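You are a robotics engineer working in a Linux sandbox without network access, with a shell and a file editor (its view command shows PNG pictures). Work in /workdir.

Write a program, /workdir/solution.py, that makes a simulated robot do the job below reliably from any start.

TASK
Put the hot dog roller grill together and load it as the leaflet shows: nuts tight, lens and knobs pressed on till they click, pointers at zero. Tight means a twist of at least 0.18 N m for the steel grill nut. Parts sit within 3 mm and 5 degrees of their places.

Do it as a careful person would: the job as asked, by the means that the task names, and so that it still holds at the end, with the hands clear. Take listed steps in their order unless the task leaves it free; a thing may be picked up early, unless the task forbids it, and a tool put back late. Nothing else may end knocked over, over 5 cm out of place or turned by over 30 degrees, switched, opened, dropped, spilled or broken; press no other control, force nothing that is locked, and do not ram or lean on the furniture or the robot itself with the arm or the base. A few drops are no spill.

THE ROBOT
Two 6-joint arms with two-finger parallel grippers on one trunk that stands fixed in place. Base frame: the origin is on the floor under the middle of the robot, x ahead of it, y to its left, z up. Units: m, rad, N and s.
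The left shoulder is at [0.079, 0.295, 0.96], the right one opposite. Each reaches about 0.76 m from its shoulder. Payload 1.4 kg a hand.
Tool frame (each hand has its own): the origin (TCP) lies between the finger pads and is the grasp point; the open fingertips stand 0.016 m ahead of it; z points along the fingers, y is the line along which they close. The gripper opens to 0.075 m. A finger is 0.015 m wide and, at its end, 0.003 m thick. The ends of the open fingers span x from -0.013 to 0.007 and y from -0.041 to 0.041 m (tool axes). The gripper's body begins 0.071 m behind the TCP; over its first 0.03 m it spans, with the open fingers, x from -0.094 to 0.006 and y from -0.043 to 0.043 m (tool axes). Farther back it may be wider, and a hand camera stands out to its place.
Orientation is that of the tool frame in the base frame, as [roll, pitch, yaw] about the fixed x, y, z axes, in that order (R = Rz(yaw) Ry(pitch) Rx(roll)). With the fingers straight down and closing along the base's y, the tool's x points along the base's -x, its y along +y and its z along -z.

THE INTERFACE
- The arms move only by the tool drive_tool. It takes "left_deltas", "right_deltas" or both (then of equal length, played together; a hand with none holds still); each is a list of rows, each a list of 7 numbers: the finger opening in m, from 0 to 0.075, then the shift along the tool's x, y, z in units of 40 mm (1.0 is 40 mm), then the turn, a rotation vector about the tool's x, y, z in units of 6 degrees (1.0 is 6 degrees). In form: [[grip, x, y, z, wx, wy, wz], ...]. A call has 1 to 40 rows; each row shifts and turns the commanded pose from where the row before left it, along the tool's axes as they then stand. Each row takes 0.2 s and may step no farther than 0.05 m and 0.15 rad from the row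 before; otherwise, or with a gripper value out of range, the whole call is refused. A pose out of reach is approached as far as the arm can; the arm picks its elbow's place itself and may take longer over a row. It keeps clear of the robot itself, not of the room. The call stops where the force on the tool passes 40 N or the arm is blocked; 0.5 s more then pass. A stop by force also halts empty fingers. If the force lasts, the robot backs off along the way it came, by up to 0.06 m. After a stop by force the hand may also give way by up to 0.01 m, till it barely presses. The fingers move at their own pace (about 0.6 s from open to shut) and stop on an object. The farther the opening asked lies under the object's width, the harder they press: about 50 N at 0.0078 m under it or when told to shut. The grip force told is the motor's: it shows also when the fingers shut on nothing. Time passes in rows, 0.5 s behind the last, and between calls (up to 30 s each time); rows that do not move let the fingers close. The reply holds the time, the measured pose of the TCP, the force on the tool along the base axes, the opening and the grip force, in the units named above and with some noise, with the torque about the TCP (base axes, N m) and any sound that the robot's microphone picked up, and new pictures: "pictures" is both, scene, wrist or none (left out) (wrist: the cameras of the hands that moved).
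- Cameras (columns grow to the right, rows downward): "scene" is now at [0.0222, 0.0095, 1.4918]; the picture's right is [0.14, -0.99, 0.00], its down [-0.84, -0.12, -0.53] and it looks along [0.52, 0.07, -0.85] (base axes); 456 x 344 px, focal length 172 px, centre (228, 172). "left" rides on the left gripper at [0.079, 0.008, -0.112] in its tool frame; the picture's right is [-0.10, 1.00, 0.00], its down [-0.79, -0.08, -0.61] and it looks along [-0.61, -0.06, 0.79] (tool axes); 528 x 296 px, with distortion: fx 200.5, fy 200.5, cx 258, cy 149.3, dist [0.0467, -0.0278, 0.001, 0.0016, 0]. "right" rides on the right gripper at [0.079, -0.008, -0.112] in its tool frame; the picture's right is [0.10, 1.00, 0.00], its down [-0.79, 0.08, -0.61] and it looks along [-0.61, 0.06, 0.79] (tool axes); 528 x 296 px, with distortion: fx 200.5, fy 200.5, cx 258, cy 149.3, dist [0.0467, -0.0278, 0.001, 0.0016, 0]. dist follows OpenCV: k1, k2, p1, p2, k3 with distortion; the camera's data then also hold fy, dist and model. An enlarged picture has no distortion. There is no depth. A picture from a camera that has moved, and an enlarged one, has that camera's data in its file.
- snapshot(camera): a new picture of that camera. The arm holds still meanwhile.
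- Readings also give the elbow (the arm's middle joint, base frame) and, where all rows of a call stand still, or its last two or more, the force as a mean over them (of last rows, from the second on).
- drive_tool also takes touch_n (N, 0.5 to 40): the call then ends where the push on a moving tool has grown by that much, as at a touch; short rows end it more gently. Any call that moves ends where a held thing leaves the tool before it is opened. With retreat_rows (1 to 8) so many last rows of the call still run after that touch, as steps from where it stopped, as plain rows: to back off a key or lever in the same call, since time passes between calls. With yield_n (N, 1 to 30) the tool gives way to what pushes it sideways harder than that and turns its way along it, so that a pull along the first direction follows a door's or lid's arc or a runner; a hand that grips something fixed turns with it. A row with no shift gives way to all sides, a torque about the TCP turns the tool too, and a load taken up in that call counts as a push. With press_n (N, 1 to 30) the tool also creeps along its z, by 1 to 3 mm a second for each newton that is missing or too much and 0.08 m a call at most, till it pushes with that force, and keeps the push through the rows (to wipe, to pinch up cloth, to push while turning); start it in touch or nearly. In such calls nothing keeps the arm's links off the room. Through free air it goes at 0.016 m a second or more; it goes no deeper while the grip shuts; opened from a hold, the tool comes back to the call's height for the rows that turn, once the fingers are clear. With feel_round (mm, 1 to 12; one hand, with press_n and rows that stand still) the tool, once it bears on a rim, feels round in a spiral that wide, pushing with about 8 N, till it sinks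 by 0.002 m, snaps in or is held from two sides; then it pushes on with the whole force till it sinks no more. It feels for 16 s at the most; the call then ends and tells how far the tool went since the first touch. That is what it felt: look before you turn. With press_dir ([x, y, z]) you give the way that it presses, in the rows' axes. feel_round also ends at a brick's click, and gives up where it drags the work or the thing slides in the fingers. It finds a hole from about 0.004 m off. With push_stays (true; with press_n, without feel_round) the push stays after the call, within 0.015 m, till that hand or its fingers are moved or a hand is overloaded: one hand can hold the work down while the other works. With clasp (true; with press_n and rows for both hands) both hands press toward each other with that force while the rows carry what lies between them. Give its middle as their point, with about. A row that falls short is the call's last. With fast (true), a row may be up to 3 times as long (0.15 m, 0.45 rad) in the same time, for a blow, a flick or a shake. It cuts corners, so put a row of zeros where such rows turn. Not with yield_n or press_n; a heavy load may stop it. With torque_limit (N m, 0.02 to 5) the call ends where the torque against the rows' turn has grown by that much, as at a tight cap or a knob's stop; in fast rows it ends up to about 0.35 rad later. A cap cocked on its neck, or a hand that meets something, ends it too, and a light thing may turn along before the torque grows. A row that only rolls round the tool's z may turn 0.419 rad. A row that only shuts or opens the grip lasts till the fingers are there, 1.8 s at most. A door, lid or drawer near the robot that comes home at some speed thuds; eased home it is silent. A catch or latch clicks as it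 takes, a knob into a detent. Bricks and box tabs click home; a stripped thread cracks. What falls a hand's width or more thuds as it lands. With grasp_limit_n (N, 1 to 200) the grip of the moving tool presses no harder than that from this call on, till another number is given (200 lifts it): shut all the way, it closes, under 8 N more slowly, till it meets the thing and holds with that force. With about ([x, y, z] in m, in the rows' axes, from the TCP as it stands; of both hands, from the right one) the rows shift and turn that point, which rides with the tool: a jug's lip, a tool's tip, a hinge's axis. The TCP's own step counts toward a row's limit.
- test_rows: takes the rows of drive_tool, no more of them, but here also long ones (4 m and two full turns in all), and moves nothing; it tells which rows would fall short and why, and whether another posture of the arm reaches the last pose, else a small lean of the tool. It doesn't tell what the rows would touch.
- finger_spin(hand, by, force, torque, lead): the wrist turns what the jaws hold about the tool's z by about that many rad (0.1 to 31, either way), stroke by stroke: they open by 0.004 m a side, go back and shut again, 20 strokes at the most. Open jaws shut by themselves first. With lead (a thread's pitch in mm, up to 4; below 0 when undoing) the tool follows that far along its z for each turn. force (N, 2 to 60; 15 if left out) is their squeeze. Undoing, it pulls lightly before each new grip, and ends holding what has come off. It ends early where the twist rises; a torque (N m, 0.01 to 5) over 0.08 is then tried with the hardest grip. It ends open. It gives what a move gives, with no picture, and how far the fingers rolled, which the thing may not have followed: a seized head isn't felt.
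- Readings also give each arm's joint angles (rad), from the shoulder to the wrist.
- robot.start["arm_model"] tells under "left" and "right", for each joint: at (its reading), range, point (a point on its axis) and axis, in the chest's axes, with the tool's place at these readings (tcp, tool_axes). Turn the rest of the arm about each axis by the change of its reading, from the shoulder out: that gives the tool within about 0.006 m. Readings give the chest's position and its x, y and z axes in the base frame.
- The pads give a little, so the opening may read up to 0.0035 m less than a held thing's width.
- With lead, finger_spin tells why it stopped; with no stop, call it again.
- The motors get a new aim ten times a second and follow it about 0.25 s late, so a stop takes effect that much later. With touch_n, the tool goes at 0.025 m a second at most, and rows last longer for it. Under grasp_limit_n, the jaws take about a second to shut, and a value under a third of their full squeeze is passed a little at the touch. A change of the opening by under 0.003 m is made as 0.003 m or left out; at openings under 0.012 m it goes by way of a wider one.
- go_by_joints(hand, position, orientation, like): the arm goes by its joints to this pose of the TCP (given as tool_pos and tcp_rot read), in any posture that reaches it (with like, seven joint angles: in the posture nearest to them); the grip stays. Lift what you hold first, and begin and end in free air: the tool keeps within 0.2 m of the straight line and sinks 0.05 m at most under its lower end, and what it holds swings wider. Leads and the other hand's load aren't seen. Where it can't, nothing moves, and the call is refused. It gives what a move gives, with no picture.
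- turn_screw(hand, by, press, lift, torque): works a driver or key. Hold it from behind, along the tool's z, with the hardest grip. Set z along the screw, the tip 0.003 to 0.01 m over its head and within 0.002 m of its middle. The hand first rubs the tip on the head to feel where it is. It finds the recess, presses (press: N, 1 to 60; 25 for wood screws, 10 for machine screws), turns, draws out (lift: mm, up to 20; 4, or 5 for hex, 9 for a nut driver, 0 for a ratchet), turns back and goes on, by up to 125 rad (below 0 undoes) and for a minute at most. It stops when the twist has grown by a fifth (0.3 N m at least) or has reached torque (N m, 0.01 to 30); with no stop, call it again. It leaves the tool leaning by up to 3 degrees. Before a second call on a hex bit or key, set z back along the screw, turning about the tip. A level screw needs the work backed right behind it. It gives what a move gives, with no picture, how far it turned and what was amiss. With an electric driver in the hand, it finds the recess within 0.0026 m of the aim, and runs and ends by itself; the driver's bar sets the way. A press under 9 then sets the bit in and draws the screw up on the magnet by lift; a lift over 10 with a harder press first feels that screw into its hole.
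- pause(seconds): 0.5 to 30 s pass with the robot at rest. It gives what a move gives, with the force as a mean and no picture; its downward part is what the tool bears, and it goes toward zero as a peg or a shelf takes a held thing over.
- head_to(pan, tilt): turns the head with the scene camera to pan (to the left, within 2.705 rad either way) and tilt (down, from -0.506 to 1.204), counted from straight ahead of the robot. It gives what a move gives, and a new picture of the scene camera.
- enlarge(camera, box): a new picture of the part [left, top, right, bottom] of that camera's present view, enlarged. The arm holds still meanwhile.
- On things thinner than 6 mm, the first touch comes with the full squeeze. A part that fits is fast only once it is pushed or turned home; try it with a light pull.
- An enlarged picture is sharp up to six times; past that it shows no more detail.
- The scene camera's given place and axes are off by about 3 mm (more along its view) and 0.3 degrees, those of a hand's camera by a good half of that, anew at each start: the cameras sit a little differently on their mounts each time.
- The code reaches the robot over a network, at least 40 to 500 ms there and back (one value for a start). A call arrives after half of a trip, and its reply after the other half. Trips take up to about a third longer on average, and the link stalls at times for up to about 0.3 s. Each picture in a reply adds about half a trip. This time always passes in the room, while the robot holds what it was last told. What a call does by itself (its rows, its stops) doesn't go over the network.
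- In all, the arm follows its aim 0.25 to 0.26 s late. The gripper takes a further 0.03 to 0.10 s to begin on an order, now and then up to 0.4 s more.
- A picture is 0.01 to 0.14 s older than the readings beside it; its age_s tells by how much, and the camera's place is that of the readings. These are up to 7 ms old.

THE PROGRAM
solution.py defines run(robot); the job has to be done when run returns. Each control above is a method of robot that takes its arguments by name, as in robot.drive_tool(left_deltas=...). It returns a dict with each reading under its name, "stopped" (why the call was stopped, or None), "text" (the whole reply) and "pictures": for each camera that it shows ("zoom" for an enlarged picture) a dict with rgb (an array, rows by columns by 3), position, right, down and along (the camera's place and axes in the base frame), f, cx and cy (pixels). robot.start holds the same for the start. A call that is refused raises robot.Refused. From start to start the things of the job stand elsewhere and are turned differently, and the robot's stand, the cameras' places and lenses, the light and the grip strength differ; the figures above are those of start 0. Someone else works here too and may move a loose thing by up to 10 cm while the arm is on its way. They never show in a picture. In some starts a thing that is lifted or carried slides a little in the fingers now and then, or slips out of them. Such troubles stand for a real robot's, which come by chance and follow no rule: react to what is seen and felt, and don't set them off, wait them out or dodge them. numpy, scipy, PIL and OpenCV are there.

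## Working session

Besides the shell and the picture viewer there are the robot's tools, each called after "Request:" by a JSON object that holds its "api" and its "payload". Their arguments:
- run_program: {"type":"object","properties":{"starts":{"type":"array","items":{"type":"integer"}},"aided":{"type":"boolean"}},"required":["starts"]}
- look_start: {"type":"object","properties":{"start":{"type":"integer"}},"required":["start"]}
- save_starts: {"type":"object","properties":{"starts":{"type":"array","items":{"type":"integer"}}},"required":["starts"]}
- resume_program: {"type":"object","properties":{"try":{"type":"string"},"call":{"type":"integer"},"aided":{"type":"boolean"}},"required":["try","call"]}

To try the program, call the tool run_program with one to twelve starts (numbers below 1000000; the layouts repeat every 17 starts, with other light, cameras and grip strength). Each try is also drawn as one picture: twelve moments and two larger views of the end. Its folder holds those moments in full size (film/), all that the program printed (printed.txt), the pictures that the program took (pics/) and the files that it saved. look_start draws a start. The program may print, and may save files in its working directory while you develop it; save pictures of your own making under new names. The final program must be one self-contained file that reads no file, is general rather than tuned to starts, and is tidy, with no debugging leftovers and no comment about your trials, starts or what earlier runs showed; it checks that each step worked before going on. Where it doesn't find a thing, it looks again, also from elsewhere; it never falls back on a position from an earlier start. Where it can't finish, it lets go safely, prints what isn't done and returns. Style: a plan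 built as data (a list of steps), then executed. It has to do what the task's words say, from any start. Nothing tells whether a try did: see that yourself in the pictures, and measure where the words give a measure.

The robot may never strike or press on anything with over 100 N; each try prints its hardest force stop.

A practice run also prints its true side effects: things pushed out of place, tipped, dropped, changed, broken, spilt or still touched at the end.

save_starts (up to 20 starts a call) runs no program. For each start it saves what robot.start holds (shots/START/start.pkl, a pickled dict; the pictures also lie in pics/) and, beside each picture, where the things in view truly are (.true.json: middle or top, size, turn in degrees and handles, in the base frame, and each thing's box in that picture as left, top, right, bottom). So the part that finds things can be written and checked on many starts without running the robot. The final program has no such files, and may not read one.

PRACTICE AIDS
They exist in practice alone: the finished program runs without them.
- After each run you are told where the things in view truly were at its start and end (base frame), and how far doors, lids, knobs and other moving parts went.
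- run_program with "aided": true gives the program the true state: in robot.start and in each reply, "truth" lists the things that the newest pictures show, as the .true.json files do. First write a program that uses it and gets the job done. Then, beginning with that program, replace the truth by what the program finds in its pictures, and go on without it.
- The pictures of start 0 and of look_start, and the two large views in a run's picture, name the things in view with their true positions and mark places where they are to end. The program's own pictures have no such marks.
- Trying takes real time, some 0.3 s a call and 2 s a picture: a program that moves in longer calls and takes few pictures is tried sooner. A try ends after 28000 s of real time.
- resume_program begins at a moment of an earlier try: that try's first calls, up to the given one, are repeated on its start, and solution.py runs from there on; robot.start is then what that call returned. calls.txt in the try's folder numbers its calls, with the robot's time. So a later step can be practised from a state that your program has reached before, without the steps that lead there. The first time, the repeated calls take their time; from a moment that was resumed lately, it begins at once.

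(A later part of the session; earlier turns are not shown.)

```bash
cd /workdir && sed -n 290,310p src/j_job.py; cat src/g_arm.py
```

```text
        self.take_hold(grasp)
        if giver:
            self.release(giver)
            self.travel(giver, PARKED)
        arm.lead, height = np.zeros(6), 0.035 + thing.astray * thing.kind.entry * MM / 2
        arm.move(arm.above(arm.tool(), height), 0.008)
        thing.astray = thing.fast = False
        self.see_held(arm)

    def relay(self, relay):
        giver, thing = relay.first.arm, relay.first.thing
        self.pick(relay.first)
        if not relay.in_air:
            return self.set_down(giver, relay.tool @ inv(relay.first.hold))
        self.travel_to(giver, relay.tool)
        self.see_held(giver)
        thing.doubt = spread(3, 1.5)
        with self.scene.supposing(thing, giver.load(), giver.shape()):
            grasp = plan_grasp(self.scene, thing, relay.second)
            if not grasp:
                raise Trouble(f"the other hand can't take the {thing.kind.name} over")
# ---------------------------------------------------------------- an arm, and what is known of its true pose

class Trouble(Exception):
    """A step went wrong in a way that another try may mend."""


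class Replan(Trouble):
    """A thing lies too far from where it was thought to be for the planned move."""


class Arm:
    """Moves one arm. A Kalman filter keeps the errors of its readings, of its camera's seat and of its grasp."""

    JOINTS, PLAY, BASE, MOUNT, GRIP = (slice(i, i + 6) for i in range(0, 30, 6))
    PLAY_SPREAD = np.array([0.1, 0.12, 0.15, 0.2, 0.2, 0.2]) * DEG
    BACKLASH = 0.12 * DEG
    LEAST_BEND = 0.25  # with a straighter elbow the arm doesn't hold its pose
    SWAYING_BEND = 50 * DEG  # with a straighter elbow it sways after a move
    MOST_LEAD = np.repeat((0.015, 2 * DEG), 3)

    def __init__(self, robot, side):
        self.robot, self.side = robot, side
        self.x, self.P = np.zeros(30), np.zeros((30, 30))
        self.P[self.JOINTS, self.JOINTS] = np.diag(np.array([0.8, 1.2, 1.5, 2.5, 2.5, 2.5]) * DEG) ** 2
        self.P[self.PLAY, self.PLAY] = np.diag(self.PLAY_SPREAD) ** 2
        self.P[self.BASE, self.BASE] = spread((12, 5, 5), 0.6)
        self.P[self.MOUNT, self.MOUNT] = spread(2.2, 0.25)
        self.reading = self.aim = self.read(robot.start)
        self.q, self.lash, self.lead = inverse(side, self.reading)[0], 0.0, np.zeros(6)
        self.sounds, self.adrift = "", False
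        self.note(robot.start)
        self.wide = View(robot.start["pictures"][side])
        self.mount = inv(self.reading) @ self.wide.camera
        self.opening, self.held, self.grip, self.calibrated = 0.075, None, np.eye(4), False

    # -- what it knows

    def read(self, reply):
        return pose(Rotation.from_euler("xyz", reply[self.side + "_tcp_rot"]).as_matrix(),
                    reply[self.side + "_tool_pos"])

    def note(self, reply):
        """Take in the readings of a reply."""
        self.reply, self.reading = reply, self.read(reply)
        self.width, self.squeeze = (reply[self.side + key] for key in ("_gripper_width", "_gripper_force"))
        self.joints = list(reply[self.side + "_joint angles"])
        self.sounds += str(reply.get("heard", ""))
        self.force, self.moment = (np.array(reply[self.side + key]) for key in ("_contact_force", "_moment"))
        q = inverse(self.side, self.reading)[0]
        self.lash = np.clip(self.lash - (q[0] - self.q[0]), -self.BACKLASH, self.BACKLASH)
        kept = np.exp(-0.015 - norm(q - self.q) / (60 * DEG))
        scale = np.ones(30)
        scale[self.PLAY] = kept
        self.q, self.x, self.P = q, self.x * scale, self.P * np.outer(scale, scale)
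        self.P[self.PLAY, self.PLAY] += np.diag(self.PLAY_SPREAD) ** 2 * (1 - kept ** 2)

    def base(self, x):
        return nudged(at(*shoulder(self.side)), x[..., self.BASE]) @ at(*-shoulder(self.side))

    def tool(self, x=None):
        x = self.x if x is None else x
        q = self.q + x[..., self.JOINTS] + x[..., self.PLAY] + self.lash * np.eye(6)[0]
        return self.base(x) @ forward(self.side, q)

    def camera(self, x=None):
        x = self.x if x is None else x
        return self.tool(x) @ nudged(self.mount, x[..., self.MOUNT])

    def in_hand(self, x=None):
        return nudged(self.grip, (self.x if x is None else x)[..., self.GRIP])

    def load(self, x=None):
        return self.tool(x) @ self.in_hand(x)

    def shape(self):
        return Shape().add(arm_shape(self.side, self.q + self.x[self.JOINTS], self.width), self.base(self.x))

    def set_grip(self, grip, covariance):
        self.grip, self.x[self.GRIP], self.P[self.GRIP], self.P[:, self.GRIP] = grip, 0, 0, 0
        self.P[self.GRIP, self.GRIP] = covariance

    def solve(self, T):
        """The readings of the joints at which the tool truly lies at T, and the room left in the arm's range."""
        q, true_room = inverse(self.side, inv(self.base(self.x)) @ T)
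        q = q - self.x[self.JOINTS] - self.x[self.PLAY]
        stretch = (UPPER_ARM + FOREARM) * (1 - np.cos((q[..., 2] - ELBOW_ZERO).clip(0) / 2))
        room = np.minimum(stretch, 0.1 * np.minimum(q - JOINT_MIN, JOINT_MAX - q).min(axis=-1))
        return q, np.minimum(room, true_room)

    # -- what it sees

    def view(self, points, most=4.0):
        self.wide.camera = self.camera()
        reply = self.robot.enlarge(camera=self.side, box=zoom_box(self.wide, points, most))
        return View(reply["pictures"]["zoom"], self.camera())

    def twist_about(self, point):
        """The torque on the tool about the upright through a point."""
        return (self.moment + np.cross(self.tool()[:3, 3] - point, self.force))[2]

    def observe(self, shape, place, views, slack, screens=(), least=0.4, riding=True, **search):
        """Fit a shape whose pose is place(state) to views, and learn from where it lies. Returns the fit or None."""
        start, camera = self.x.copy(), self.camera()

        def seen(x):
            x = x + np.r_[np.zeros((1, 30)), 1e-6 * np.eye(30)]
            T = np.broadcast_to(camera @ inv(self.camera(x)) @ place(x) if riding else place(x), (31, 4, 4))
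            H = offset(T[0], T[1:]).T / 1e-6
            return T[0], H, H @ self.P @ H.T + slack

        prior, H, S = seen(start)
        fit = locate(shape, prior, S, views, screens, **search)
        if fit.share < least or fit.count < 8:
            return None
        for _ in range(3):
            T, H, S = seen(self.x)
            gain = self.P @ H.T @ np.linalg.inv(S)
            self.x = start + gain @ (offset(T, fit.T) + H @ (self.x - start))
        self.P = self.P - gain @ (S - np.linalg.inv(np.linalg.inv(fit.covariance) + 1e-3 * np.linalg.inv(S))) @ gain.T
        if riding:
            fit.T = self.camera() @ inv(camera) @ fit.T
            for view in views:
                view.camera = self.camera()
        return fit

    # -- how it moves

    def drive(self, aims, **options):
        """Send the aim through the given poses. Raises Trouble where the robot stops or the load is gone."""
        poses = [self.aim]
        for aim in aims:
            way = offset(poses[-1], aim)
            count = int(max(norm(way[:3]) / 0.045, norm(way[3:]) / 0.145)) + 1
            poses += list(nudged(poses[-1], np.outer(np.arange(1, count + 1) / count, way)))
        for i in range(0, len(poses) - 1, 40):
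            part = np.array(poses[i:i + 41])
            steps = offset(np.eye(4), inv(part[:-1]) @ part[1:]) / np.repeat((0.04, 6 * DEG), 3)
            rows = np.c_[np.full(len(steps), self.opening), steps].tolist()
            self.note(self.robot.drive_tool(**{self.side + "_deltas": rows}, **options))
            self.aim = part[-1]
            if self.reply["stopped"]:
                self.aim, self.lead, self.adrift = self.reading, np.zeros(6), True
                raise Trouble(self.reply["stopped"])
            if self.held and not self.grips(self.held.kind):
                raise Trouble(f"the {self.held.kind.name} is loose in the fingers")
        self.come_to_rest()

    def come_to_rest(self):
        """Wait until a nearly stretched arm has stopped swaying."""
        for _ in range(4 if self.q[2] < self.SWAYING_BEND else 0):
            before = self.reading
            self.note(self.robot.pause(seconds=0.7))
            if norm(offset(before, self.reading)[:3]) < 0.7 * MM:
                return

    def heard_snap(self):
        return "snap" in self.sounds or "click" in self.sounds

    def grips(self, kind):
        return max(0.8, kind.width - 5) < self.width / MM < kind.width + 4 and self.squeeze > 1

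    def swing(self, path, pace=0.025):
        """Go through the given joint angles, starting and ending gently."""
        path = np.array([inverse(self.side, self.aim)[0], *[q + self.give(q) for q in path]])
        fine = np.concatenate([np.linspace(a, b, 30) for a, b in zip(path, path[1:])])
        poses = forward(self.side, fine)
        steps = offset(poses[:-1], poses[1:])
        run = np.r_[0, np.cumsum(np.maximum(norm(steps[:, :3]) / pace, norm(steps[:, 3:]) / (4 * pace)) + 1e-9)]
        speeds = np.arange(int(run[-1]) + 5) + 1.0
        speeds = np.minimum(3, np.minimum(speeds, speeds[::-1]))
        marks = np.cumsum(speeds) / speeds.sum() * run[-1]
        self.lead = np.zeros(6)
        self.drive(forward(self.side, np.array([np.interp(marks, run, joint) for joint in fine.T]).T))
        miss = offset(self.reading, self.aim)
        if self.adrift or norm(miss[:3]) > 0.012 or norm(miss[3:]) > 2 * DEG:
            self.realign()

    def realign(self):
        """Tell the robot the aim outright: drive sends only steps, and the robot's sum of them may have come to differ."""
        angles = Rotation.from_matrix(self.aim[:3, :3]).as_euler("xyz")
        with suppress(self.robot.Refused):
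            self.note(self.robot.go_by_joints(hand=self.side, position=self.aim[:3, 3].tolist(),
                                              orientation=angles.tolist(), like=self.joints))
            self.adrift = False
            self.come_to_rest()

    def aim_for(self, T, push=(0, 0, 0)):
        """The aim that brings the tool to T, bears its load and presses with push, as the joints are soft."""
        q = self.solve(T)[0]
        ahead = q[0] - self.q[0] - self.lash
        q[0] += self.BACKLASH * np.sign(ahead) if abs(ahead) > 0.03 * DEG else -self.lash
        give = self.give(q, np.r_[push, 0, 0, 0])
        q = inverse(self.side, nudged(forward(self.side, q), self.lead), self.LEAST_BEND)[0] + give
        return forward(self.side, np.clip(q, JOINT_MIN, JOINT_MAX))

    def give(self, q, wrench=np.zeros(6)):
        """How far the joints give way to the load and to a force and torque that the tool exerts."""
        if self.held:
            lift = self.held.kind.weight * EZ
            wrench = wrench + np.r_[lift, np.cross(forward(self.side, q)[:3, :3] @ self.in_hand()[:3, 3], lift)]
        return jacobian(self.side, q).T @ wrench / JOINT_STIFFNESS

    def move(self, T, pace=0.012, push=(0, 0, 0)):
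        """Take the tool straight to T. Returns the nudge by which it misses T."""
        way = offset(self.aim, self.aim_for(T, push))
        count = int(max(norm(way[:3]) / pace, norm(way[3:]) / (5 * pace))) + 1
        self.drive(nudged(self.aim, np.outer(np.arange(1, count + 1) / count, way)))
        return offset(self.tool(), T)

    def follow(self, opening, poses, push=(0, 0, 0), **options):
        """Set the fingers, then take the tool through the poses. Returns the nudge by which it misses the last."""
        self.opening = opening
        self.drive([self.aim, *[self.aim_for(T, push) for T in poses]], **options)
        return offset(self.tool(), poses[-1])

    def above(self, T, height):
        """The pose of the tool that high over T, drawn in toward the shoulder where the arm is too short for it."""
        T = shifted(T, height * unit(EZ - T[2, 1] * T[:3, 1]))
        inward = unit((shoulder(self.side) - T[:3, 3]) * (1, 1, 0))
        return shifted(T, np.clip(0.004 - self.solve(T)[1], 0, 0.3 * height) * inward)

    def settle(self, T, sideways=1.0, upward=1.5, turned=0.6, tries=6):
        """Take the tool to T and correct it until it rests there within so many mm and degrees."""
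        for _ in range(tries):
            miss = self.move(T)
            if norm(miss[:2]) < sideways * MM and abs(miss[2]) < upward * MM and norm(miss[3:]) < turned * DEG:
                return True
            self.correct(miss)
        return False

    def correct(self, miss, gain=0.7):
        """Let the aim lead by more, where the tool falls short of its goal."""
        self.lead = (self.lead + gain * miss.clip(-0.012, 0.012)).clip(-self.MOST_LEAD, self.MOST_LEAD)

    def relax(self):
        """Stop pushing: aim at where the tool is."""
        self.lead = np.zeros(6)
        way = offset(self.aim, forward(self.side, self.q + self.give(self.q)))
        self.drive(nudged(self.aim, np.outer((0.3, 0.6, 0.85, 1), way)))

    def jaws(self, opening, **options):
        self.opening = float(np.clip(opening, 0, 0.075))
        self.drive(self.aim[None], **options)
```

```bash
cd /workdir && cat src/i_scene.py
```

```text
# ---------------------------------------------------------------- the scene

NEIGHBOURS = neighbours_shape()


@dataclass(eq=False)
class Thing:
    kind: Kind
    T: np.ndarray
    doubt: np.ndarray  # covariance of T
    placed: bool = False
    astray: bool = False  # it lies on the grill, but not as it should
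    fast: bool = False  # it has snapped onto its post
    misses: int = 0  # how often a hand has not found it where it seemed to be
    blocks: int = 0  # how often it has not gone into its place
    slides: int = 0  # how often it has had to be slid

    def opening(self):
        """The opening (mm) at which the fingers come down around it."""
        return self.kind.width + (5 if self.astray else 2 * self.kind.play)


class Scene:
    """Where everything is believed to be."""

    def __init__(self, grill, leaflet):
        self.grill, self.leaflet, self.things = grill, leaflet, []
        self.mistakes, self.vain_pulls = [], []
        self.fixtures = [(LEAFLET, leaflet), (NEIGHBOURS, leaflet)]

    def loose(self, kind):
        """The things of a kind that are still to be placed; one that has gone astray comes before all others."""
        things = [thing for thing in self.things if thing.kind is kind and not thing.placed]
        return [thing for thing in things if thing.astray] or things

    def stands(self, kind):
        """The places in which things of a kind were laid out."""
        return [T for shape, T in self.fixtures if shape is kind.stand]

    def move_grill(self, T):
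        for thing in self.things:
            if thing.placed or thing.astray:
                thing.T = T @ inv(self.grill) @ thing.T
        self.grill = T

    def solids(self, but=()):
        things = [(thing.kind.shape, thing.T) for thing in self.things if thing not in but]
        return [(GRILL, self.grill), *self.fixtures, *things]

    @contextmanager
    def supposing(self, thing, T, *shapes):
        """For a while, the thing lies at T and further shapes are in the way."""
        before = thing.T, self.fixtures
        thing.T, self.fixtures = T, self.fixtures + [(shape, np.eye(4)) for shape in shapes]
        try:
            yield
        finally:
            thing.T, self.fixtures = before

    def gap(self, points, most, but=()):
        """For each set of points, its least distance from the table and from all that stands on it."""
        flat = points.reshape(-1, 3)
        gaps = np.minimum(flat[:, 2] - TABLE_Z + MM, most)
        for shape, T in self.solids(but):
            corners = apply(T, np.concatenate(shape.corners))
            near = np.flatnonzero(flat[:, 2] < corners[:, 2].max() + most)
            gaps[near] = np.minimum(gaps[near], shape.gap(apply(inv(T), flat[near]), most))
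        return gaps.reshape(points.shape[:-1]).min(axis=-1, initial=most)

    def room(self, thing, poses, most):
        """The room beside a thing at each of many poses on the table."""
        return self.gap(apply(shifted(poses, most * EZ), thing.kind.shape.surface()), most, [thing])

    def clearance(self, arm, q, opening, most=0.008, but=()):
        """The room around the arm and what it holds, at each set of joint readings."""
        elbow, wrist, tool = (arm.base(arm.x) @ T for T in links(arm.side, q + arm.x[arm.JOINTS] + arm.x[arm.PLAY]))
        parts = [(apply(tool, finger_points(opening)), 0), (apply(tool, body_points(opening)), 0.008),
                 (np.linspace(elbow[:, :3, 3], wrist[:, :3, 3], 6, axis=1), 0.045)]
        if arm.held and arm.held not in but:
            parts.append((apply(tool @ arm.in_hand(), arm.held.kind.shape.surface()), 0))
        return np.min([self.gap(points, most + bulk, [arm.held, *but]) - bulk for points, bulk in parts], axis=0)

    def opening_for(self, arm, q, thing):
        """The widest of the openings at which the fingers around a thing have the most room."""
        openings = (thing.kind.width + np.linspace(5, 2 * thing.kind.play, 6)) * MM
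        rooms = np.array([self.clearance(arm, q[None], opening, 0.003, [thing])[0] for opening in openings])
        return openings[rooms > rooms.max() - 0.5 * MM][-1]

    def spots(self, but=()):
        """Points on the table, 3 mm apart, where nothing known stands."""
        x, y = np.arange(-0.338, 0.19, 0.003), np.arange(-0.53, 0.53, 0.003)
        spots = apply(self.leaflet, np.c_[tuple(grid(x, y, [0]))])
        for shape, T in self.solids()[:2]:
            spots = spots[shape.gap(apply(inv(T), spots + 0.02 * EZ), 0.01) > 0.005]
        for T in self.mistakes:
            spots = spots[norm((spots - T[:3, 3])[:, :2]) > 0.008]
        for thing in self.things:
            spots = spots if thing in but else spots[~covered(thing.kind, thing.T, spots)]
        return spots

    def places(self, thing, near):
        """Poses on the table, around a point, at which a thing would lie clear of all else."""
        x, y, yaw = grid(*[np.arange(-0.18, 0.181, 0.015)] * 2, np.arange(0, thing.kind.period or 1, 15) * DEG)
        places = at(x + near[0], y + near[1], TABLE_Z + thing.kind.lying()) @ turn(EZ, yaw)
        places = places[(inv(self.leaflet) @ places)[:, 0, 3] > thing.kind.face[0] * MM - 0.34]
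        corners = apply(shifted(places, 0.008 * EZ), np.concatenate(thing.kind.shape.corners)[:8])
        places = places[self.gap(corners, 0.008, [thing]) > 0.006]
        return places[self.room(thing, places, 0.008) > 0.006]


# ---------------------------------------------------------------- planning

def route(scene, arm, goal):
    """A way in joint space to the goal that draws the arm up and in as far as it needs to stay clear."""
    ends = np.array([arm.q, goal])
    drawn_in = (READY - ends) * (0, 1, 1, 1, 1, 0)
    best = None
    for shares in itertools.product((0, 0.2, 0.45, 0.8), repeat=2):
        if best and sum(shares) > best[0]:
            continue
        path = np.array([ends[0], *(ends + drawn_in * np.array(shares)[:, None]), ends[1]])
        q = np.concatenate([np.linspace(a, b, n, endpoint=False) for a, b, n in zip(path, path[1:], (4, 22, 4))])
        tools = forward(arm.side, np.r_[ends, q])[:, :3, 3]
        wanted = np.minimum(0.035, 0.004 + 0.3 * norm(tools[2:, None] - tools[:2]).min(axis=1))
        short = (wanted - scene.clearance(arm, q, max(arm.opening, arm.width), 0.035)).clip(0)
        cost = sum(shares) + ((short / 0.005) ** 2).sum()
        if not best or cost < best[0]:
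            best = cost, path[1:]
    return best[1]


def rate_tools(scene, arm, tools, opening, lift, but=(), least=4, brushing=np.inf):
    """The cost of bringing the open hand down to each of many poses; infinite out of reach.

    The arm has to have least mm of its range left; brushing is the cost of a finger's touching something.
    """
    flat = tools.reshape(-1, 4, 4)
    q, room = arm.solve(flat)
    room = np.minimum(room, arm.solve(shifted(flat, lift * MM * EZ))[1] + 0.003) / MM
    costs = np.full(len(flat), np.inf)
    rows = np.flatnonzero(room > least)
    for part in np.array_split(rows, len(rows) // 300 + 1) if len(rows) else ():
        clear = scene.clearance(arm, q[part], opening * MM, but=but) / MM
        costs[part] = 0.1 * (6 - clear).clip(0) ** 2 + np.where(clear > 0.3, 0, brushing) + 25 / room[part]
    return costs.reshape(tools.shape[:-2])


def lean(tools):
    """How far (degrees) the line between the fingers is from level."""
    return np.abs(np.arcsin(tools[..., 2, 1].clip(-1, 1))) / DEG


def cheapest(tools, costs):
    """For each hold (the last axis of costs), its best pose of the tool and the cost of that."""
    tools, costs = tools.reshape(-1, *tools.shape[-3:]), costs.reshape(-1, costs.shape[-1])
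    best = costs.argmin(axis=0), np.arange(costs.shape[1])
    return tools[best], costs[best]


def rate_drops(scene, arm, thing, home, holds, **limits):
    """For each hold, the best pose of the tool with the thing at home, and its cost."""
    kind, held = thing.kind, arm.held
    tools = home @ kind.twins[:, None] @ holds
    with scene.supposing(thing, home):
        arm.held = None
        costs = rate_tools(scene, arm, tools, kind.width + 5, kind.entry + 8, **limits)
        arm.held = held
    return cheapest(tools, costs + (lean(tools) / 25) ** 2)


def rate_picks(scene, arm, thing, holds):
    """For each hold, the best pose of the tool on the thing where it lies, and its cost."""
    kind = thing.kind
    pads = pose(p=apply(holds, [(0, 0, 0.01)])[:, 0])
    gripped = thing.T @ kind.twins[:, None, None] @ pads @ kind.twists[:, None] @ inv(pads)
    tools = gripped @ holds
    costs = rate_tools(scene, arm, tools, thing.opening(), 20, brushing=10 if thing.astray else np.inf)
    costs += (lean(tools) / 20) ** 2
    costs += (norm(offset(np.eye(4), kind.twists))[:, None] / (15 * DEG)) ** 2
    twisted = np.isfinite(costs) & (norm(offset(np.eye(4), kind.twists)) > DEG)[:, None]
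    costs[twisted] += np.where(scene.room(thing, gripped[twisted], 5 * MM) > 0, 0, np.inf)
    return cheapest(tools, costs)


def short_of_middle(holds):
    """How far each hold lies from the middle of the thing, toward the side from which the hand comes."""
    return np.einsum("ij,ij->i", holds[:, :3, 3], unit(holds[:, :3, 0] * (1, 1, 0)))


def rate_holds(holds):
    """Holds near the middle of a thing and from above are the surer ones."""
    return (short_of_middle(holds) / 0.04) ** 2 + (np.arccos(-holds[:, 2, 2]) / (35 * DEG)) ** 2


@dataclass
class Choice:
    """The holds among which an arm may choose, and what each costs."""
    arm: Arm
    holds: np.ndarray
    costs: np.ndarray

    def best(self, count, outer=False):
        """The cheapest holds; with outer, those that leave room for a second hand come first."""
        order = np.argsort(self.costs - 100 * outer * short_of_middle(self.holds))
        order = order[:min(count, np.isfinite(self.costs).sum())]
        return Choice(self.arm, self.holds[order], self.costs[order])

    def reach(self, kind, poses):
        """For each pose of a thing, the room that is left in the arm's range at the easiest of the holds."""
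        return np.array([self.arm.solve(T @ kind.twins[:, None] @ self.holds)[1].max() for T in poses])


@dataclass
class Grasp:
    arm: Arm
    thing: Thing
    hold: np.ndarray
    tool: np.ndarray
    cost: float


@dataclass
class Relay:
    """One hand takes a thing as it can and brings it to a place, where the next takes it as it should."""
    first: Grasp
    tool: np.ndarray
    second: Choice
    in_air: bool
    cost: float


@dataclass
class Pull:
    """A shut fingertip comes down at the tool pose start and draws a thing along by the shift way, to the pose end."""
    arm: Arm
    thing: Thing
    start: np.ndarray
    way: np.ndarray
    push: float
    end: np.ndarray
    cost: float


def least(plans):
    """The cheapest of the plans that can be carried out, or None."""
    return min([plan for plan in plans if plan and np.isfinite(plan.cost)], key=lambda plan: plan.cost, default=None)


def final_holds(scene, arm, thing, home):
    """The holds with which an arm can put a thing at home."""
    holds = thing.kind.holds
    return Choice(arm, holds, rate_holds(holds) + rate_drops(scene, arm, thing, home, holds)[1]).best(160)


def plan_grasp(scene, thing, choice):
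    if not len(choice.holds):
        return None
    tools, costs = rate_picks(scene, choice.arm, thing, choice.holds)
    i = (costs + choice.costs).argmin()
    return least([Grasp(choice.arm, thing, choice.holds[i], tools[i], costs[i] + choice.costs[i])])


def plan_relay(scene, giver, thing, second, in_air):
    """The best way to set a thing down elsewhere on the table, or to pass it from hand to hand in the air."""
    kind = thing.kind
    if not len(second.holds) or (giver is second.arm if in_air else kind.stand):
        return None
    first = Choice(giver, kind.holds, rate_picks(scene, giver, thing, kind.holds)[1] + rate_holds(kind.holds))
    first, taker = first.best(12 if in_air else 40, in_air), second.best(20, in_air)
    if not len(first.holds):
        return None
    x, y, yaw = grid((0.34, 0.4), (-0.06, 0, 0.06), (-20, 0, 20))
    places = at(x, y, TABLE_Z + 0.18) @ turn(EZ, (90 + yaw) * DEG) if in_air else scene.places(thing, thing.T[:, 3])
    reach = np.minimum(first.reach(kind, places), taker.reach(kind, places))
    order = np.argsort(norm(places[:, :2, 3] - thing.T[:2, 3]) - 15 * np.minimum(reach, 0.03))
    relays = []
    for place in places[order[reach[order] > 0.004][:40]]:
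        tools, costs = rate_drops(scene, giver, thing, place, first.holds)
        for i in np.argsort(costs + first.costs)[:4 if in_air else 1]:
            if np.isfinite(costs[i]):
                hand = [arm_shape(giver.side, inverse(giver.side, tools[i])[0], kind.width * MM)] * in_air
                with scene.supposing(thing, place, *hand):
                    grasp = plan_grasp(scene, thing, taker)
                if grasp:
                    grasp, cost = plan_grasp(scene, thing, Choice(giver, first.holds[[i]], first.costs[[i]])), grasp.cost
                    relays.append(Relay(grasp, tools[i], second, in_air, first.costs[i] + costs[i] + cost))
        if len(relays) > 11:
            break
    return least(relays)


def fingertip_poses(arm, point, tilts, turns):
    """Poses of the shut hand, tilted away from the shoulder, with its lowest corner on a point; and their costs."""
    side, tilt, roll = grid((-25, 0, 25), tilts, turns)
    toward = np.arctan2(*(point - shoulder(arm.side))[1::-1])
    tools = turn(EZ, toward + side * DEG) @ FINGERS_DOWN @ turn(EY, -tilt * DEG) @ turn(EZ, roll * DEG)
    corners = apply(tools, finger_points(0)[:20])
    lowest = corners[np.arange(len(tools)), corners[..., 2].argmin(axis=1)]
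    return shifted(tools, point - lowest), (tilt / 45) ** 4 + (side / 40) ** 2


def drawn(T, catch, way, radius):
    """The poses that a thing passes as it slides on the table, caught at a point of its own and drawn along way."""
    poses, step = [T], way / 8
    for _ in range(8):
        r = T[:3, :3] @ catch
        shift = (radius ** 2 * step + (r @ step) * r) / (radius ** 2 + r @ r)
        T = nudged(T, np.r_[shift, np.cross(r, shift) / radius ** 2])
        poses.append(T)
    return np.array(poses)


def ways_to_draw(arm, thing):
    """Where a fingertip comes down, its way, how hard it presses on top (0 at an edge) and the poses that result."""
    kind, radius = thing.kind, 0.62 * np.hypot(*thing.kind.face[:2]) * MM
    for (*catch, x, y), slant, far in itertools.product(kind.catches, (-15, 0, 15), (0.02, 0.035, 0.05, 0.07, 0.1)):
        point, inward = apply(thing.T, catch), thing.T[:3, :3] @ (x, y, 0)
        way = far * apply(turn(EZ, slant * DEG), inward if x or y else unit((shoulder(arm.side) - point) * (1, 1, 0)))
        poses = drawn(thing.T, np.multiply(catch, (1, 1, 0)), way, radius)
        if not (x or y):
            yield point, way, 4, poses
        elif poses[-1, :3, :3] @ (x, y, 0) @ way > np.cos(30 * DEG) * far:
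            yield point - 0.01 * unit(way), way + 0.008 * unit(way), 0, poses


def plan_pull(scene, arm, thing, final):
    """The pull after which a thing is best to take, or else the one that brings it nearest."""
    kind, options, pulls = thing.kind, [], []
    anyhow = Choice(arm, kind.holds, rate_holds(kind.holds) + 10)
    tilted = Choice(arm, kind.holds, np.abs(np.arccos(-kind.holds[:, 2, 2]) - 35 * DEG)).best(30)
    for point, way, push, poses in ways_to_draw(arm, thing):
        reach = [min(choice.reach(kind, poses[-1:])[0], 0.025) for choice in (final, tilted) if len(choice.holds)]
        options.append((10 * norm(way) + 3 * push - np.mean(reach) * 150, point, way, push, poses))
    for cost, point, way, push, poses in sorted(options, key=lambda option: option[0]):
        room = scene.room(thing, poses[1:], 5 * MM).min()
        if room < min(MM, scene.room(thing, poses[:1], 5 * MM)[0]):
            continue
        turns = (-60, -45, -30, 30, 45, 60) if push else (-90, -60, 0, 60, 90)
        tools, costs = fingertip_poses(arm, point, np.arange(20, 66, 5), turns)
        for shift in (0 * way, way):
            costs = costs + rate_tools(scene, arm, shifted(tools, shift), 0, 15, [thing]) / 2
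        for vain in scene.vain_pulls:
            costs = costs + 15 * np.exp(-norm(offset(vain, tools) / np.repeat((0.02, 25 * DEG), 3)) ** 2)
        if np.isfinite(costs.min()):
            with scene.supposing(thing, poses[-1]):
                grasp = plan_grasp(scene, thing, final) or plan_grasp(scene, thing, anyhow)
            cost += costs.min() - room / (3 * MM) + (grasp.cost if grasp else 40) / 2
            pulls.append(Pull(arm, thing, tools[costs.argmin()], way, push, poses[-1], cost))
        if len(pulls) == 16:
            break
    return least(pulls)


def plan_fetch(scene, arms, things, home, lenience):
    """The next thing to do to get one of the things into a hand that can put it at home."""
    finals = [final_holds(scene, arm, things[0], home) for arm in arms]
    allowed = min(final.costs.min(initial=np.inf) for final in finals) + lenience
    grasp = least(plan_grasp(scene, thing, final) for thing in things for final in finals)
    if grasp and grasp.cost < allowed + 8:
        return grasp
    if things[0].astray:
        return grasp
    ways = list(itertools.product(things, arms, finals))
    relay = least(plan_relay(scene, arm, thing, final, False) for thing, arm, final in ways)
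    if not relay and not grasp:
        relay = least(plan_relay(scene, arm, thing, final, True) for thing, arm, final in ways)
    if relay and relay.cost < allowed + 20:
        return relay
    return least(plan_pull(scene, arm, thing, final) for thing, arm, final in ways if arm is final.arm) or grasp or relay


def plan_press(scene, arm, thing, top):
    """The pose at which an arm's shut fingertips best press on the top of a thing."""
    tools, costs = fingertip_poses(arm, top, (15, 20, 25), [0])
    costs = costs * 10 + rate_tools(scene, arm, tools, 0, 20, [thing]) + 3 * (not arm.calibrated)
    return Grasp(arm, thing, None, tools[costs.argmin()], costs.min() + norm(arm.tool()[:3, 3] - top))


def plan_strokes(scene, arm, nut):
    """The longest clockwise stroke about a nut's axis that the hand can make, as poses of the tool."""
    tilt, yaw = np.arange(10, 41, 5), np.arange(56, -57, -8)
    toward = np.arctan2(*(nut.T[:3, 3] - shoulder(arm.side))[1::-1]) / DEG
    tools = at(*nut.T[:3, 3]) @ pinch((0, 0, 12), toward + yaw, tilt[:, None], 5)
    able = np.isfinite(rate_tools(scene, arm, tools, 50, 10, [nut], 9))
    runs = [list(run) for row in zip(tools, able) for ok, run in itertools.groupby(zip(*row), lambda p: p[1]) if ok]
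    return np.array([tool for tool, _ in max(runs, key=len, default=[])])
```

```bash
cd /workdir && cat src/e_kinematics.py src/f_kinds.py src/k_plan.py
```

```text
# ---------------------------------------------------------------- kinematics of the arms

SIDES = {"left": 1, "right": -1}
SHOULDER = np.array([0.06, 0.3, 0.96])
HUB, UPPER_ARM, FOREARM, WRIST, PALM, ASIDE, ELBOW_ZERO = 0.02, 0.264, 0.2523, 0.074, 0.1664, 0.0437, 0.2404
JOINT_MIN = np.array([-1.5, -1.535, 0.035, -1.535, 0.035, -2.059])
JOINT_MAX = np.array([1.9, 2.059, 3.054, 1.535, 3.106, 2.059])
JOINT_STIFFNESS = np.array([80, 80, 80, 10, 10, 10.0])
PARKED = np.array([-1.0, -0.3, 2.0, 1.4, 1.57, 0])
RAISED = np.array([-0.6, -0.5, 1.3, 0.6, 1.57, 0])
READY = np.array([0, 0.0, 1.75, 0.95, 1.57, 0])
CHEST = Shape().box((-90, 90), (-385, 385), (860, 895), False)
FINGERS_DOWN = turn(EY, np.pi)


def shoulder(side):
    return SHOULDER * (1, SIDES[side], 1)


def links(side, q):
    """The poses of the elbow, the wrist and the tool."""
    s, q = SIDES[side], np.moveaxis(np.asarray(q, float), -1, 0)
    elbow = at(*shoulder(side)) @ turn(EZ, -s * q[0]) @ at(x=HUB) @ turn(EY, q[1]) @ at(z=UPPER_ARM)
    wrist = elbow @ turn(EY, q[2] - ELBOW_ZERO) @ at(z=FOREARM) @ turn(EY, q[3] + ELBOW_ZERO)
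    tool = wrist @ at(z=WRIST) @ turn(EX, s * (np.pi / 2 - q[4])) @ turn(EZ, -s * q[5]) @ at(ASIDE, 0, PALM)
    return elbow, wrist, tool


def forward(side, q):
    return links(side, q)[2]


def inverse(side, T, least_bend=0.11):
    """The joint angles for a pose of the tool, and how far (m) it lies inside the arm's range."""
    s, R = SIDES[side], T[..., :3, :3]
    w = T[..., :3, 3] - R @ (ASIDE, 0, PALM) - shoulder(side)
    swing = np.arctan2(w[..., 1], w[..., 0])
    local = turn(EZ, -swing) @ pose(R)
    pitch = np.arctan2(local[..., 0, 2], local[..., 2, 2]) % (2 * np.pi)
    lean = -np.arcsin(np.clip(local[..., 1, 2], -1, 1))
    roll = heading(turn(EX, -lean) @ turn(EY, -pitch) @ local)
    out, up = norm(w[..., :2]) - HUB - WRIST * np.sin(pitch), w[..., 2] - WRIST * np.cos(pitch)
    span = np.hypot(out, up)
    bend = np.arccos(np.clip((span ** 2 - UPPER_ARM ** 2 - FOREARM ** 2) / (2 * UPPER_ARM * FOREARM), -1, 1))
    bend = np.maximum(bend, least_bend)
    upper = np.arctan2(out, up) - np.arctan2(FOREARM * np.sin(bend), UPPER_ARM + FOREARM * np.cos(bend))
    q = np.stack([-s * swing, upper, bend + ELBOW_ZERO, pitch - upper - bend - ELBOW_ZERO, np.pi / 2 - s * lean,
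                  -s * roll], axis=-1)
    to_limits = np.minimum(q - JOINT_MIN, JOINT_MAX - q).min(axis=-1)
    return q, np.minimum(UPPER_ARM + FOREARM - span, 0.1 * to_limits)


def jacobian(side, q):
    return offset(forward(side, q), forward(side, q + 1e-6 * np.eye(6))).T / 1e-6


def pinch(point, yaw, tilt, depth):
    """Poses of the tool with its fingers level on both sides of a point and their lowest corner depth below it.

    The fingers point down and, by tilt, toward yaw; the camera is on the other side. In mm and degrees.
    """
    tilt = np.asarray(tilt) * DEG
    reach = TIP_Z - (depth - 7 * np.abs(np.sin(tilt))) / np.cos(tilt)
    return (at(*[np.asarray(c) * MM for c in point]) @ turn(EZ, np.asarray(yaw) * DEG) @ FINGERS_DOWN
            @ turn(EY, -tilt) @ at(z=-reach * MM))


def arm_shape(side, q, opening=0.075):
    """The bulk of an arm, in the base frame."""
    elbow, wrist, tool = links(side, q)
    joints = np.array([shoulder(side) - 0.03 * EZ, shoulder(side), elbow[:3, 3], wrist[:3, 3],
                       apply(tool, (-ASIDE, 0, -0.14))]) / MM
    s = Shape().add(hand_shape(opening).drum((0, 0, -115), (100, 0, -115), 30), tool)
    for a, b in zip(joints, joints[1:]):
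        s.drum(a - 25 * unit(b - a), b + 25 * unit(b - a), 50)
    return s


# ---------------------------------------------------------------- the kinds of parts, and finding them

TABLE_Z = 0.74
GRILL, LEAFLET = grill_shape(), leaflet_shape()

# Ranges of brightness, green to red and blue to red, each as a multiple of the table's.
BLACK = (0.05, 0.62), (1.02, 1.5), (1.22, 2.6)
STEEL = (0.55, 2.0), (0.9, 1.5), (1.15, 2.3)
MEAT = (0.85, 2.0), (0.45, 0.82), (0.15, 0.8)
AMBER = (0.95, 2.0), (0.68, 1.1), (0.0, 0.7)


def pinches(xs, y, z, depth, tilts, yaws=(0,)):
    """Grasps at points along a part's x, with the fingers depth below z (mm, degrees)."""
    x, yaw, tilt = grid(xs, yaws, tilts)
    return pinch((x, y, z), yaw, tilt, depth)


def rolls(angles):
    return (turn(EZ, [[0], [np.pi]]) @ turn(EX, np.asarray(angles) * DEG)).reshape(-1, 4, 4)


def twists(yaws, leans):
    yaw, lean = grid(yaws, leans)
    return turn(EZ, yaw * DEG) @ turn(EX, lean * DEG)


def catches(length, width, outward, top=()):
    """Points (x, y, z) where a fingertip can catch a rectangle, and the way (x, y) that it then moves them, if fixed."""
    sides = [(x * length, j * width, 6, 0, j) for x in np.arange(-0.8, 0.9, 0.2) for j in SIGNS]
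    ends = [(j * length, y * width, 6, j, 0) for y in ((-0.6, 0, 0.6) if width > 30 else [0]) for j in SIGNS]
    tops = [(x * length, 0, z, 0, 0) for x in (-0.72, 0.72) for z in top]
    return np.array(sides + ends + tops) * (MM, MM, MM, outward, outward)


@dataclass(eq=False)
class Kind:
    """A kind of part. Sizes are in mm, angles in degrees, forces in N."""
    name: str
    count: int
    shape: Shape
    colour: tuple
    face: tuple  # half the length and width of the face that shows from above, and its height
    period: float  # the turn about the upright after which it looks the same; 0 if it is round
    holds: np.ndarray  # poses of the tool on it
    twins: np.ndarray  # turns that leave it the same
    width: float  # between the fingers
    play: float  # room between each finger and the part as they come
    entry: float  # how high over its place it first meets the grill; 0 if it is let go over its place
    weight: float
    proud: float = 0  # how high over its place it rests until it is fastened
    shallower: float = 0  # how much higher the fingers have to take it on the grill
    squeeze: float = 200
    plain: float = 0.52  # the least share of its edges that a picture of it shows
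    unguided: bool = False  # nothing on the grill sets its place along its length
    stand: Shape = None  # what it is laid out on
    rest: float = 0  # height of its origin over the table, as it is laid out
    twists: np.ndarray = field(default_factory=lambda: np.eye(4)[None])  # turns that closing fingers may give it
    catches: np.ndarray = ()

    def lying(self):
        """The height (m) of its origin as it rests on the bare table."""
        return -np.concatenate(self.shape.corners)[:, 2].min()


TILTS = np.r_[-30:10:10, 10:46:5]
ALL_ROUND = turn(EZ, np.arange(0, 360, 10) * DEG)
PAN = Kind("drip pan", 1, pan_shape(), BLACK, face=(86, 65, 16), period=180,
           holds=np.r_[pinches(np.arange(-75, 76, 15), -64.25, 16, 9.5, TILTS, (0, 180)),
                       turn(EZ, 90 * DEG) @ pinches(np.arange(-54, 55, 18), -85.25, 16, 9.5, TILTS, (0, 180))],
           twins=rolls([0]), width=2, play=10, entry=40, weight=1.4, shallower=3.5, plain=0.46, unguided=True,
           twists=twists((0, -12, 12), (0, 8, 16)), catches=catches(84, 63, 1))
ROLLER = Kind("roller", 5, roller_shape(), STEEL, face=(88, 11, 0), period=180,
              holds=pinches((-32, -24), 0, 0, 7, TILTS), twins=rolls(np.arange(-48, 49, 6)), width=22, play=7,
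              entry=17, weight=1.3, plain=0.36, stand=rack_shape(), rest=20)
COVER = Kind("axle cover", 2, cover_shape(), BLACK, face=(76, 20, 8), period=180,
             holds=pinches(np.arange(-68, 65, 8), 0, 12, 8.5, TILTS), twins=rolls([0]), width=40, play=16, entry=26,
             weight=0.8, twists=twists(np.arange(-30, 31, 6), [0]), catches=catches(76, 20, -1, [COVER_HEIGHT]))
NUT = Kind("nut", 2, nut_shape(), STEEL, face=(14, 14, 15), period=0, holds=pinches([0], 0, 12, 6, TILTS),
           twins=ALL_ROUND, width=29.5, play=7, entry=14, weight=0.4, proud=6, plain=0.42)
LENS = Kind("lens", 1, lens_shape(), AMBER, face=(10, 10, 9), period=0, holds=pinches([0], 0, 6, 2.5, TILTS),
            twins=ALL_ROUND, width=21, play=7, entry=9, weight=0.05, proud=1)
KNOB = Kind("knob", 2, knob_shape(), BLACK, face=(15, 15, 12), period=0,
            holds=pinches([0], 0, 12, 7, TILTS, np.arange(0, 360, 10)), twins=np.eye(4)[None], width=29.5, play=7,
            entry=12, weight=0.15, proud=1.5, plain=0.45)
GUARD = Kind("splash guard", 1, guard_shape(), STEEL, face=(90, 4, 71), period=180,
             holds=pinches(np.arange(-70, 71, 10), 0, 76, 13, TILTS), twins=rolls([0]), width=6, play=12, entry=30,
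             weight=1.0, plain=0.36, stand=holder_shape(), rest=4)
WIENER = Kind("wiener", 4, wiener_shape(), MEAT, face=(73, 10, 0), period=180,
              holds=pinches((-40, -20, -10), 0, 0, 4, TILTS), twins=rolls(np.arange(-42, 43, 6)), width=20, play=6,
              entry=0, weight=0.45, squeeze=4, unguided=True, stand=tray_shape(), rest=16)
KINDS = PAN, WIENER, COVER, ROLLER, NUT, KNOB, LENS, GUARD


def nearest_twin(kind, T, near):
    """Among the poses at which a thing looks as it does at T, the nearest to another pose."""
    return T @ kind.twins[norm(offset(T @ kind.twins, near)[:, 3:]).argmin()]


def colour_mask(view, colour):
    rgb = cv2.blur(view.rgb, (3, 3)).astype(np.float32) + 1
    traits = np.dstack([rgb[..., 0], rgb[..., 1] / rgb[..., 0], rgb[..., 2] / rgb[..., 0]])
    wood = (rgb[..., 0] > 90) & (np.abs(traits[..., 1:] - (0.76, 0.48)) < 0.11).all(axis=2)
    low, high = np.array(colour).T * np.median(traits[wood], axis=0)
    return cv2.GaussianBlur(((traits > low) & (traits < high)).all(axis=2).astype(np.float32), (0, 0), 2)


def propose(kind, view, spots, screens):
    """For each spot that it may rest on, the pose at which the kind's colour and edges fit best, and how well."""
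    mask = colour_mask(view, kind.colour)
    length, width, height = kind.face
    tops = spots[::2] + (kind.rest + height) * MM * EZ
    for pixel in view.project(tops[view.hidden(tops, screens)]).astype(int).tolist():
        cv2.circle(mask, pixel, 4, 0.4, -1)
    face = np.c_[tuple(grid(np.linspace(-0.8, 0.8, 5) * (length - 3), np.array([-0.5, 0.5]) * width, [height]))] * MM

    def tint(poses, probes):
        u, v = np.clip(np.rint(view.project(apply(poses, probes))), 0, view.size - 1).astype(int).T
        return mask[v, u].mean(axis=0)

    poses = shifted(pose(p=spots), kind.rest * MM * EZ)
    poses = poses[tint(poses, face * (10 / length, 1, 1)) > 0.35]
    blocks = np.unique(poses[:, :2, 3] // 0.15, axis=0, return_inverse=True)[1].ravel()
    turns = turn(EZ, np.arange(0, kind.period or 1, 3) * DEG)
    scores = np.zeros((len(turns), len(poses)))
    for score, T in zip(scores, turns):
        tints = tint(poses @ T, face)
        for block in np.unique(blocks[tints > 0.55]):
            chosen = (blocks == block) & (tints > 0.55)
            edges = rate_poses(kind.shape, poses[chosen] @ T, [view], reach=3, spacing=length / 6)
            score[chosen] = edges * np.sqrt(tints[chosen])
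    return poses @ turns[scores.argmax(axis=0)], scores.max(axis=0)


def covered(kind, T, spots):
    """Which spots on the table lie under a thing of this kind at T, or close to it."""
    return (np.abs(apply(inv(T), spots)[:, :2]) < np.add(kind.face[:2], 14) * MM).all(axis=1)


def pointing(kind, view, T):
    """The turn about its own axis that takes a knob at T to where its pointer shows. Other things need none."""
    if kind is not KNOB:
        return np.eye(4)
    angles = np.arange(360) * DEG
    bar = np.c_[tuple(grid(np.arange(5, 11.6, 0.5), (-0.8, 0, 0.8), [22.1]))] * MM
    bright = view.sample(view.image[..., 0], view.project(apply(T @ turn(EZ, angles), bar))).mean(axis=1)
    if bright.max() < np.median(bright) + 45:
        return np.eye(4)
    weights = (2 * bright - bright.max() - np.median(bright)).clip(0) * (np.cos(angles - angles[bright.argmax()]) > 0.9)
    return turn(EZ, np.angle(weights @ np.exp(1j * angles)))


def search(kind, view, spots, screens, count, stands=()):
    """The poses of up to count things of the kind at some of the spots. Those in a row or a known stand are likelier."""
    poses, scores = propose(kind, view, spots, screens)
    found = []
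    for _ in range(count + 7 if kind.stand else count + 4):
        if np.any(scores > 0.2):
            T, score = poses[scores.argmax()], scores.max()
            scores[covered(kind, T, poses[:, :3, 3])] = 0
            fit = locate(kind.shape, T, resting(kind, T, 4, 2), [view], screens, samples=600)
            found.append((fit.share * score ** 0.5 * (fit.count > 8), fit.T @ pointing(kind, view, fit.T)))
    if kind.stand:
        row = stands or [T for rating, T in found if rating > 0.3]
        mates = [sum(in_row(T, other) for other in row) for _, T in found]
        found = [(rating + (0.08 if n > max(mates) / 2 else -0.04), T) for (rating, T), n in zip(found, mates)]
    return [T for rating, T in sorted(found, key=lambda f: -f[0])[:count] if rating > (0.28 if kind.period else 0.38)]


def in_row(T, other):
    """Whether two long things lie side by side, as in one stand."""
    between = inv(T) @ other
    return abs(between[0, 3]) < 0.018 and abs(between[1, 3]) < 0.215 and abs(between[1, 0]) < 0.09


def resting(kind, T, shift_mm, turn_deg):
    """Covariance of the pose of a thing that lies on the table or in its stand."""
    turns = 2.5 if kind is GUARD else 0.3, 0.3, turn_deg if kind.period else 0.01
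    return spread((shift_mm, shift_mm, 0.4), turns, T)


# ---------------------------------------------------------------- the plan

@dataclass
class Step:
    """Put a part of a kind at a place in the grill's frame (mm, degrees), and fasten it."""
    name: str
    kind: Kind
    place: tuple
    fasten: str = ""  # the method of Job that fastens it
    drop: float = 0  # how far over its place it is aimed at


def make_plan():
    sides = ("left", 1), ("right", -1)
    return [
        Step("drip pan", PAN, (BED_X, 0, DECK_Z, 90), "centre"),
        *[Step(f"roller {i + 1}", ROLLER, (x, 0, AXLE_Z, 90)) for i, x in enumerate(SLOT_XS[::-1])],
        *[Step(f"{side} axle cover", COVER, (BED_X, j * STUD_Y, WALL_Z, 0)) for side, j in sides],
        *[Step(f"{side} nut", NUT, (BED_X, j * STUD_Y, WALL_Z + COVER_HEIGHT, 0), "tighten") for side, j in sides],
        Step("lens", LENS, (SHAFT_X, 0, DECK_Z, 0), "press"),
        *[Step(f"{side} knob", KNOB, (SHAFT_X, j * SHAFT_Y, DECK_Z, 0), "press") for side, j in sides],
        Step("splash guard", GUARD, (BRACKET_X, 0, DECK_Z + 2, 90)),
        *[Step(f"wiener {i + 1}", WIENER, (x - 15, 0, 90.7, 90), "centre", 5) for i, x in enumerate(SLOT_XS[:0:-1])],
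    ]


def run(robot):
    job, plan = Job(robot), make_plan()
    try:
        job.survey()
        while plan:
            job.carry_out(plan[0])
            plan.pop(0)
        print("The grill is put together and loaded.")
    except (Trouble, robot.Refused) as trouble:
        print(f"Stopped: {trouble}. Not done: {', '.join(step.name for step in plan)}.")
    finally:
        job.withdraw()
```

```bash
cd /workdir && ls runs/024_start52 | head; grep -n "" runs/024_start52/printed.txt | head -30 | cut -c1-200; grep -n -E "#5(2[0-9]|3[0-9]|4[0-9]|5[0-9]|6[0-9]|7[0-9]) " runs/024_start52/trace.txt | cut -c1-220 | head -70
```

```text
calls.txt
chk_0064.pkl
chk_0082.pkl
chk_0119.pkl
chk_0143.pkl
chk_0168.pkl
chk_0197.pkl
chk_0239.pkl
chk_0287.pkl
chk_0379.pkl
1:#15 [1, 4, 2, 5, 2, 2, 1, 1]
2:#531 right nut: stopped in row 6 (right hand): the held thing left the tool; the commanded pose is now the measured one
3:#557 right nut: no hand gets hold of the nut
4:#589 right nut: no nut is to be seen
5:#619 right nut: no nut is to be seen
6:#649 right nut: no nut is to be seen
7:#679 right nut: no nut is to be seen
8:#709 right nut: no nut is to be seen
9:#739 right nut: no nut is to be seen
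10:#740 GAVE UP right nut it went wrong too often
11:#853 right knob: the knob isn't where it was
12:#910 right knob: the knob doesn't go into its place
13:#1250 END t 2023 cpu 194
596:#520 SEE l grill ok share 0.66 n 69 off [0.1 0.1 0.0 0.0 -0.0 0.0] sd [0.84 0.29 0.67 0.17 0.13 0.10] tool [-0.0 -0.0 -0.0 -0.0 0.0 -0.0] 0.6s
597:#521 OVER share 0.62 n 367 off [0.2 -0.1 -0.7 -0.0 -0.0 0.0]
598:#521 << check nut share 0.58 n 111 off [-0.1 0.0 0.2 0.1 -0.1 0.0] sd [0.36 0.17 0.22 0.43 0.33 0.01] [26.4 112.0 97.2] yaw -0.0
599:#521 == STEP right nut t 923 cpu 94
600:#521 >> pick nut right cost 2.4 hold [-7 0 23] tilt 30 lean 0 [-156.3 -140.0 -0.3] yaw 0.2
601:#521 >> take_hold nut right
602:#523  REALIGN l True False [0.7 0.6 -0.6 -0.4 -0.3 -0.1] -> [0.3 0.2 -0.4 -0.4 -0.3 -0.1] 0.9s
603:#523  swing l q [-57 -17 115 80 90 0] miss [0.3 0.2 -0.4 -0.4 -0.3 -0.1] t 930
604:#524  swing r q [36 26 115 25 117 62] miss [2.5 -0.1 -1.2 0.1 -0.4 0.0] t 935
605:#525 SEE r nut ok share 0.61 n 157 off [-0.6 -1.2 -0.1 -0.2 -0.2 -0.0] sd [0.34 0.20 0.31 0.29 0.25 0.23] tool [0.0 0.4 0.0 0.1 0.0 0.0] 0.4s
606:#526   mv r way [1 -0 -26] miss [0.0 -1.7 -1.8 -0.3 -0.1 -0.0] lead [0 0 0] F [-1.4 -0.4 -0.4] M [0.03 0.01 0.01] w 43.0
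607:#527   mv r way [0 -2 -22] miss [0.7 -0.6 -0.7 -0.1 -0.1 -0.1] lead [0 -1 -1] F [-0.4 -0.5 0.1] M [-0.01 0.02 -0.01] w 43.0
608:#528  jaws r 0.0 -> 28.8 f 53 moved [0.0 0.0 -0.5 0.1 -0.1 0.1] F [-0.8 0.5 1.2]
609:#529   mv r way [-0 -0 35] miss [0.7 0.4 3.0 0.3 -0.4 -0.0] lead [0 0 0] F [0.9 0.9 -1.1] M [0.03 0.03 0.01] w 28.8
610:#530 SEE r nut ok share 0.81 n 122 off [-0.0 0.1 0.4 -0.3 0.1 0.0] sd [0.33 0.20 0.18 0.28 0.22 1.51] tool [-0.0 0.0 0.0 -0.0 -0.0 0.0] 0.4s
611:#531 STOPPED stopped in row 6 (right hand): the held thing left the tool; the commanded pose is now the measured one
612:#531 !! right nut: stopped in row 6 (right hand): the held thing left the tool; the commanded pose is now the measured one
613:#531 >> recover {'keep_hold': True}
614:#534  jaws r 0.0 -> 0.0 f 30 moved [0.0 -0.0 -0.0 -0.0 -0.0 -0.0] F [0.1 -0.7 0.2]
615:#535   mv r way [-2 -4 35] miss [-0.0 0.9 2.4 0.2 -0.1 -0.1] lead [0 0 0] F [0.8 1.4 0.0] M [0.01 -0.03 -0.04] w 0.0
616:#536 OVER share 0.67 n 287 off [0.5 0.0 -1.3 0.0 -0.0 -0.1]
617:#536 >> find_again nut [-166.7 -100.8 116.6] yaw -25.2
618:#538  REALIGN r True False [-2.2 0.0 -0.7 0.4 -0.3 -0.2] -> [-0.5 0.8 -0.8 0.4 -0.3 -0.2] 0.9s
619:#538  swing r q [-57 -17 114 80 90 0] miss [-0.5 0.8 -0.8 0.4 -0.3 -0.2] t 954
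620:#539 << sight nut none
621:#547 << sight nut none
622:#548  swing l q [23 12 91 63 90 -2] miss [2.2 -1.9 3.0 -0.5 -0.5 -0.3] t 963
623:#549 << sight nut none
624:#551   rest l 1 q3 40 moved [0.1 -0.1 0.2]
625:#551  swing l q [15 48 40 67 90 -2] miss [1.7 0.2 1.5 -0.4 -0.2 -0.0] t 968
626:#552 << sight nut none
627:#553  swing l q [-57 -17 115 80 91 0] miss [-0.4 -2.2 -0.0 -0.7 -0.2 -0.1] t 973
628:#554  swing r q [28 14 87 62 90 1] miss [0.1 0.7 -0.5 -0.1 -0.2 0.1] t 977
629:#555 << sight nut none
630:#556  swing r q [19 35 65 47 91 0] miss [2.9 -0.8 -1.2 -0.1 -0.0 -0.2] t 981
631:#557 << sight nut [233.1 -192.0 0.3] yaw 0.2
632:#557 !! right nut: no hand gets hold of the nut
633:#557 >> recover {'keep_hold': False}
634:#558 OVER share 0.63 n 415 off [0.3 -0.1 -0.7 -0.0 -0.1 0.0]
635:#558 >> find_again nut [233.1 -192.0 0.3] yaw 0.2
636:#559  swing r q [-57 -17 115 80 90 -0] miss [-0.7 0.1 -0.1 0.2 0.0 -0.4] t 987
637:#560 << sight nut none
638:#568 << sight nut none
639:#569  swing l q [23 11 92 62 90 -2] miss [4.0 -2.4 3.9 -0.5 -0.4 -0.4] t 996
640:#570 << sight nut none
641:#573   rest l 2 q3 40 moved [0.5 0.2 -0.5]
642:#573  swing l q [15 49 40 67 90 -2] miss [0.2 -0.0 1.4 -0.5 -0.1 -0.1] t 1002
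643:#574 << sight nut none
644:#575  swing l q [-57 -17 114 80 91 0] miss [-0.0 -2.0 -2.2 -0.7 -0.2 -0.1] t 1008
645:#576  swing r q [28 14 88 62 90 1] miss [1.8 2.1 0.0 -0.0 -0.3 0.1] t 1012
646:#577 << sight nut none
647:#578  swing r q [19 36 65 47 91 0] miss [2.2 -0.2 -1.0 0.1 0.1 -0.1] t 1016
648:#579 << sight nut none
```

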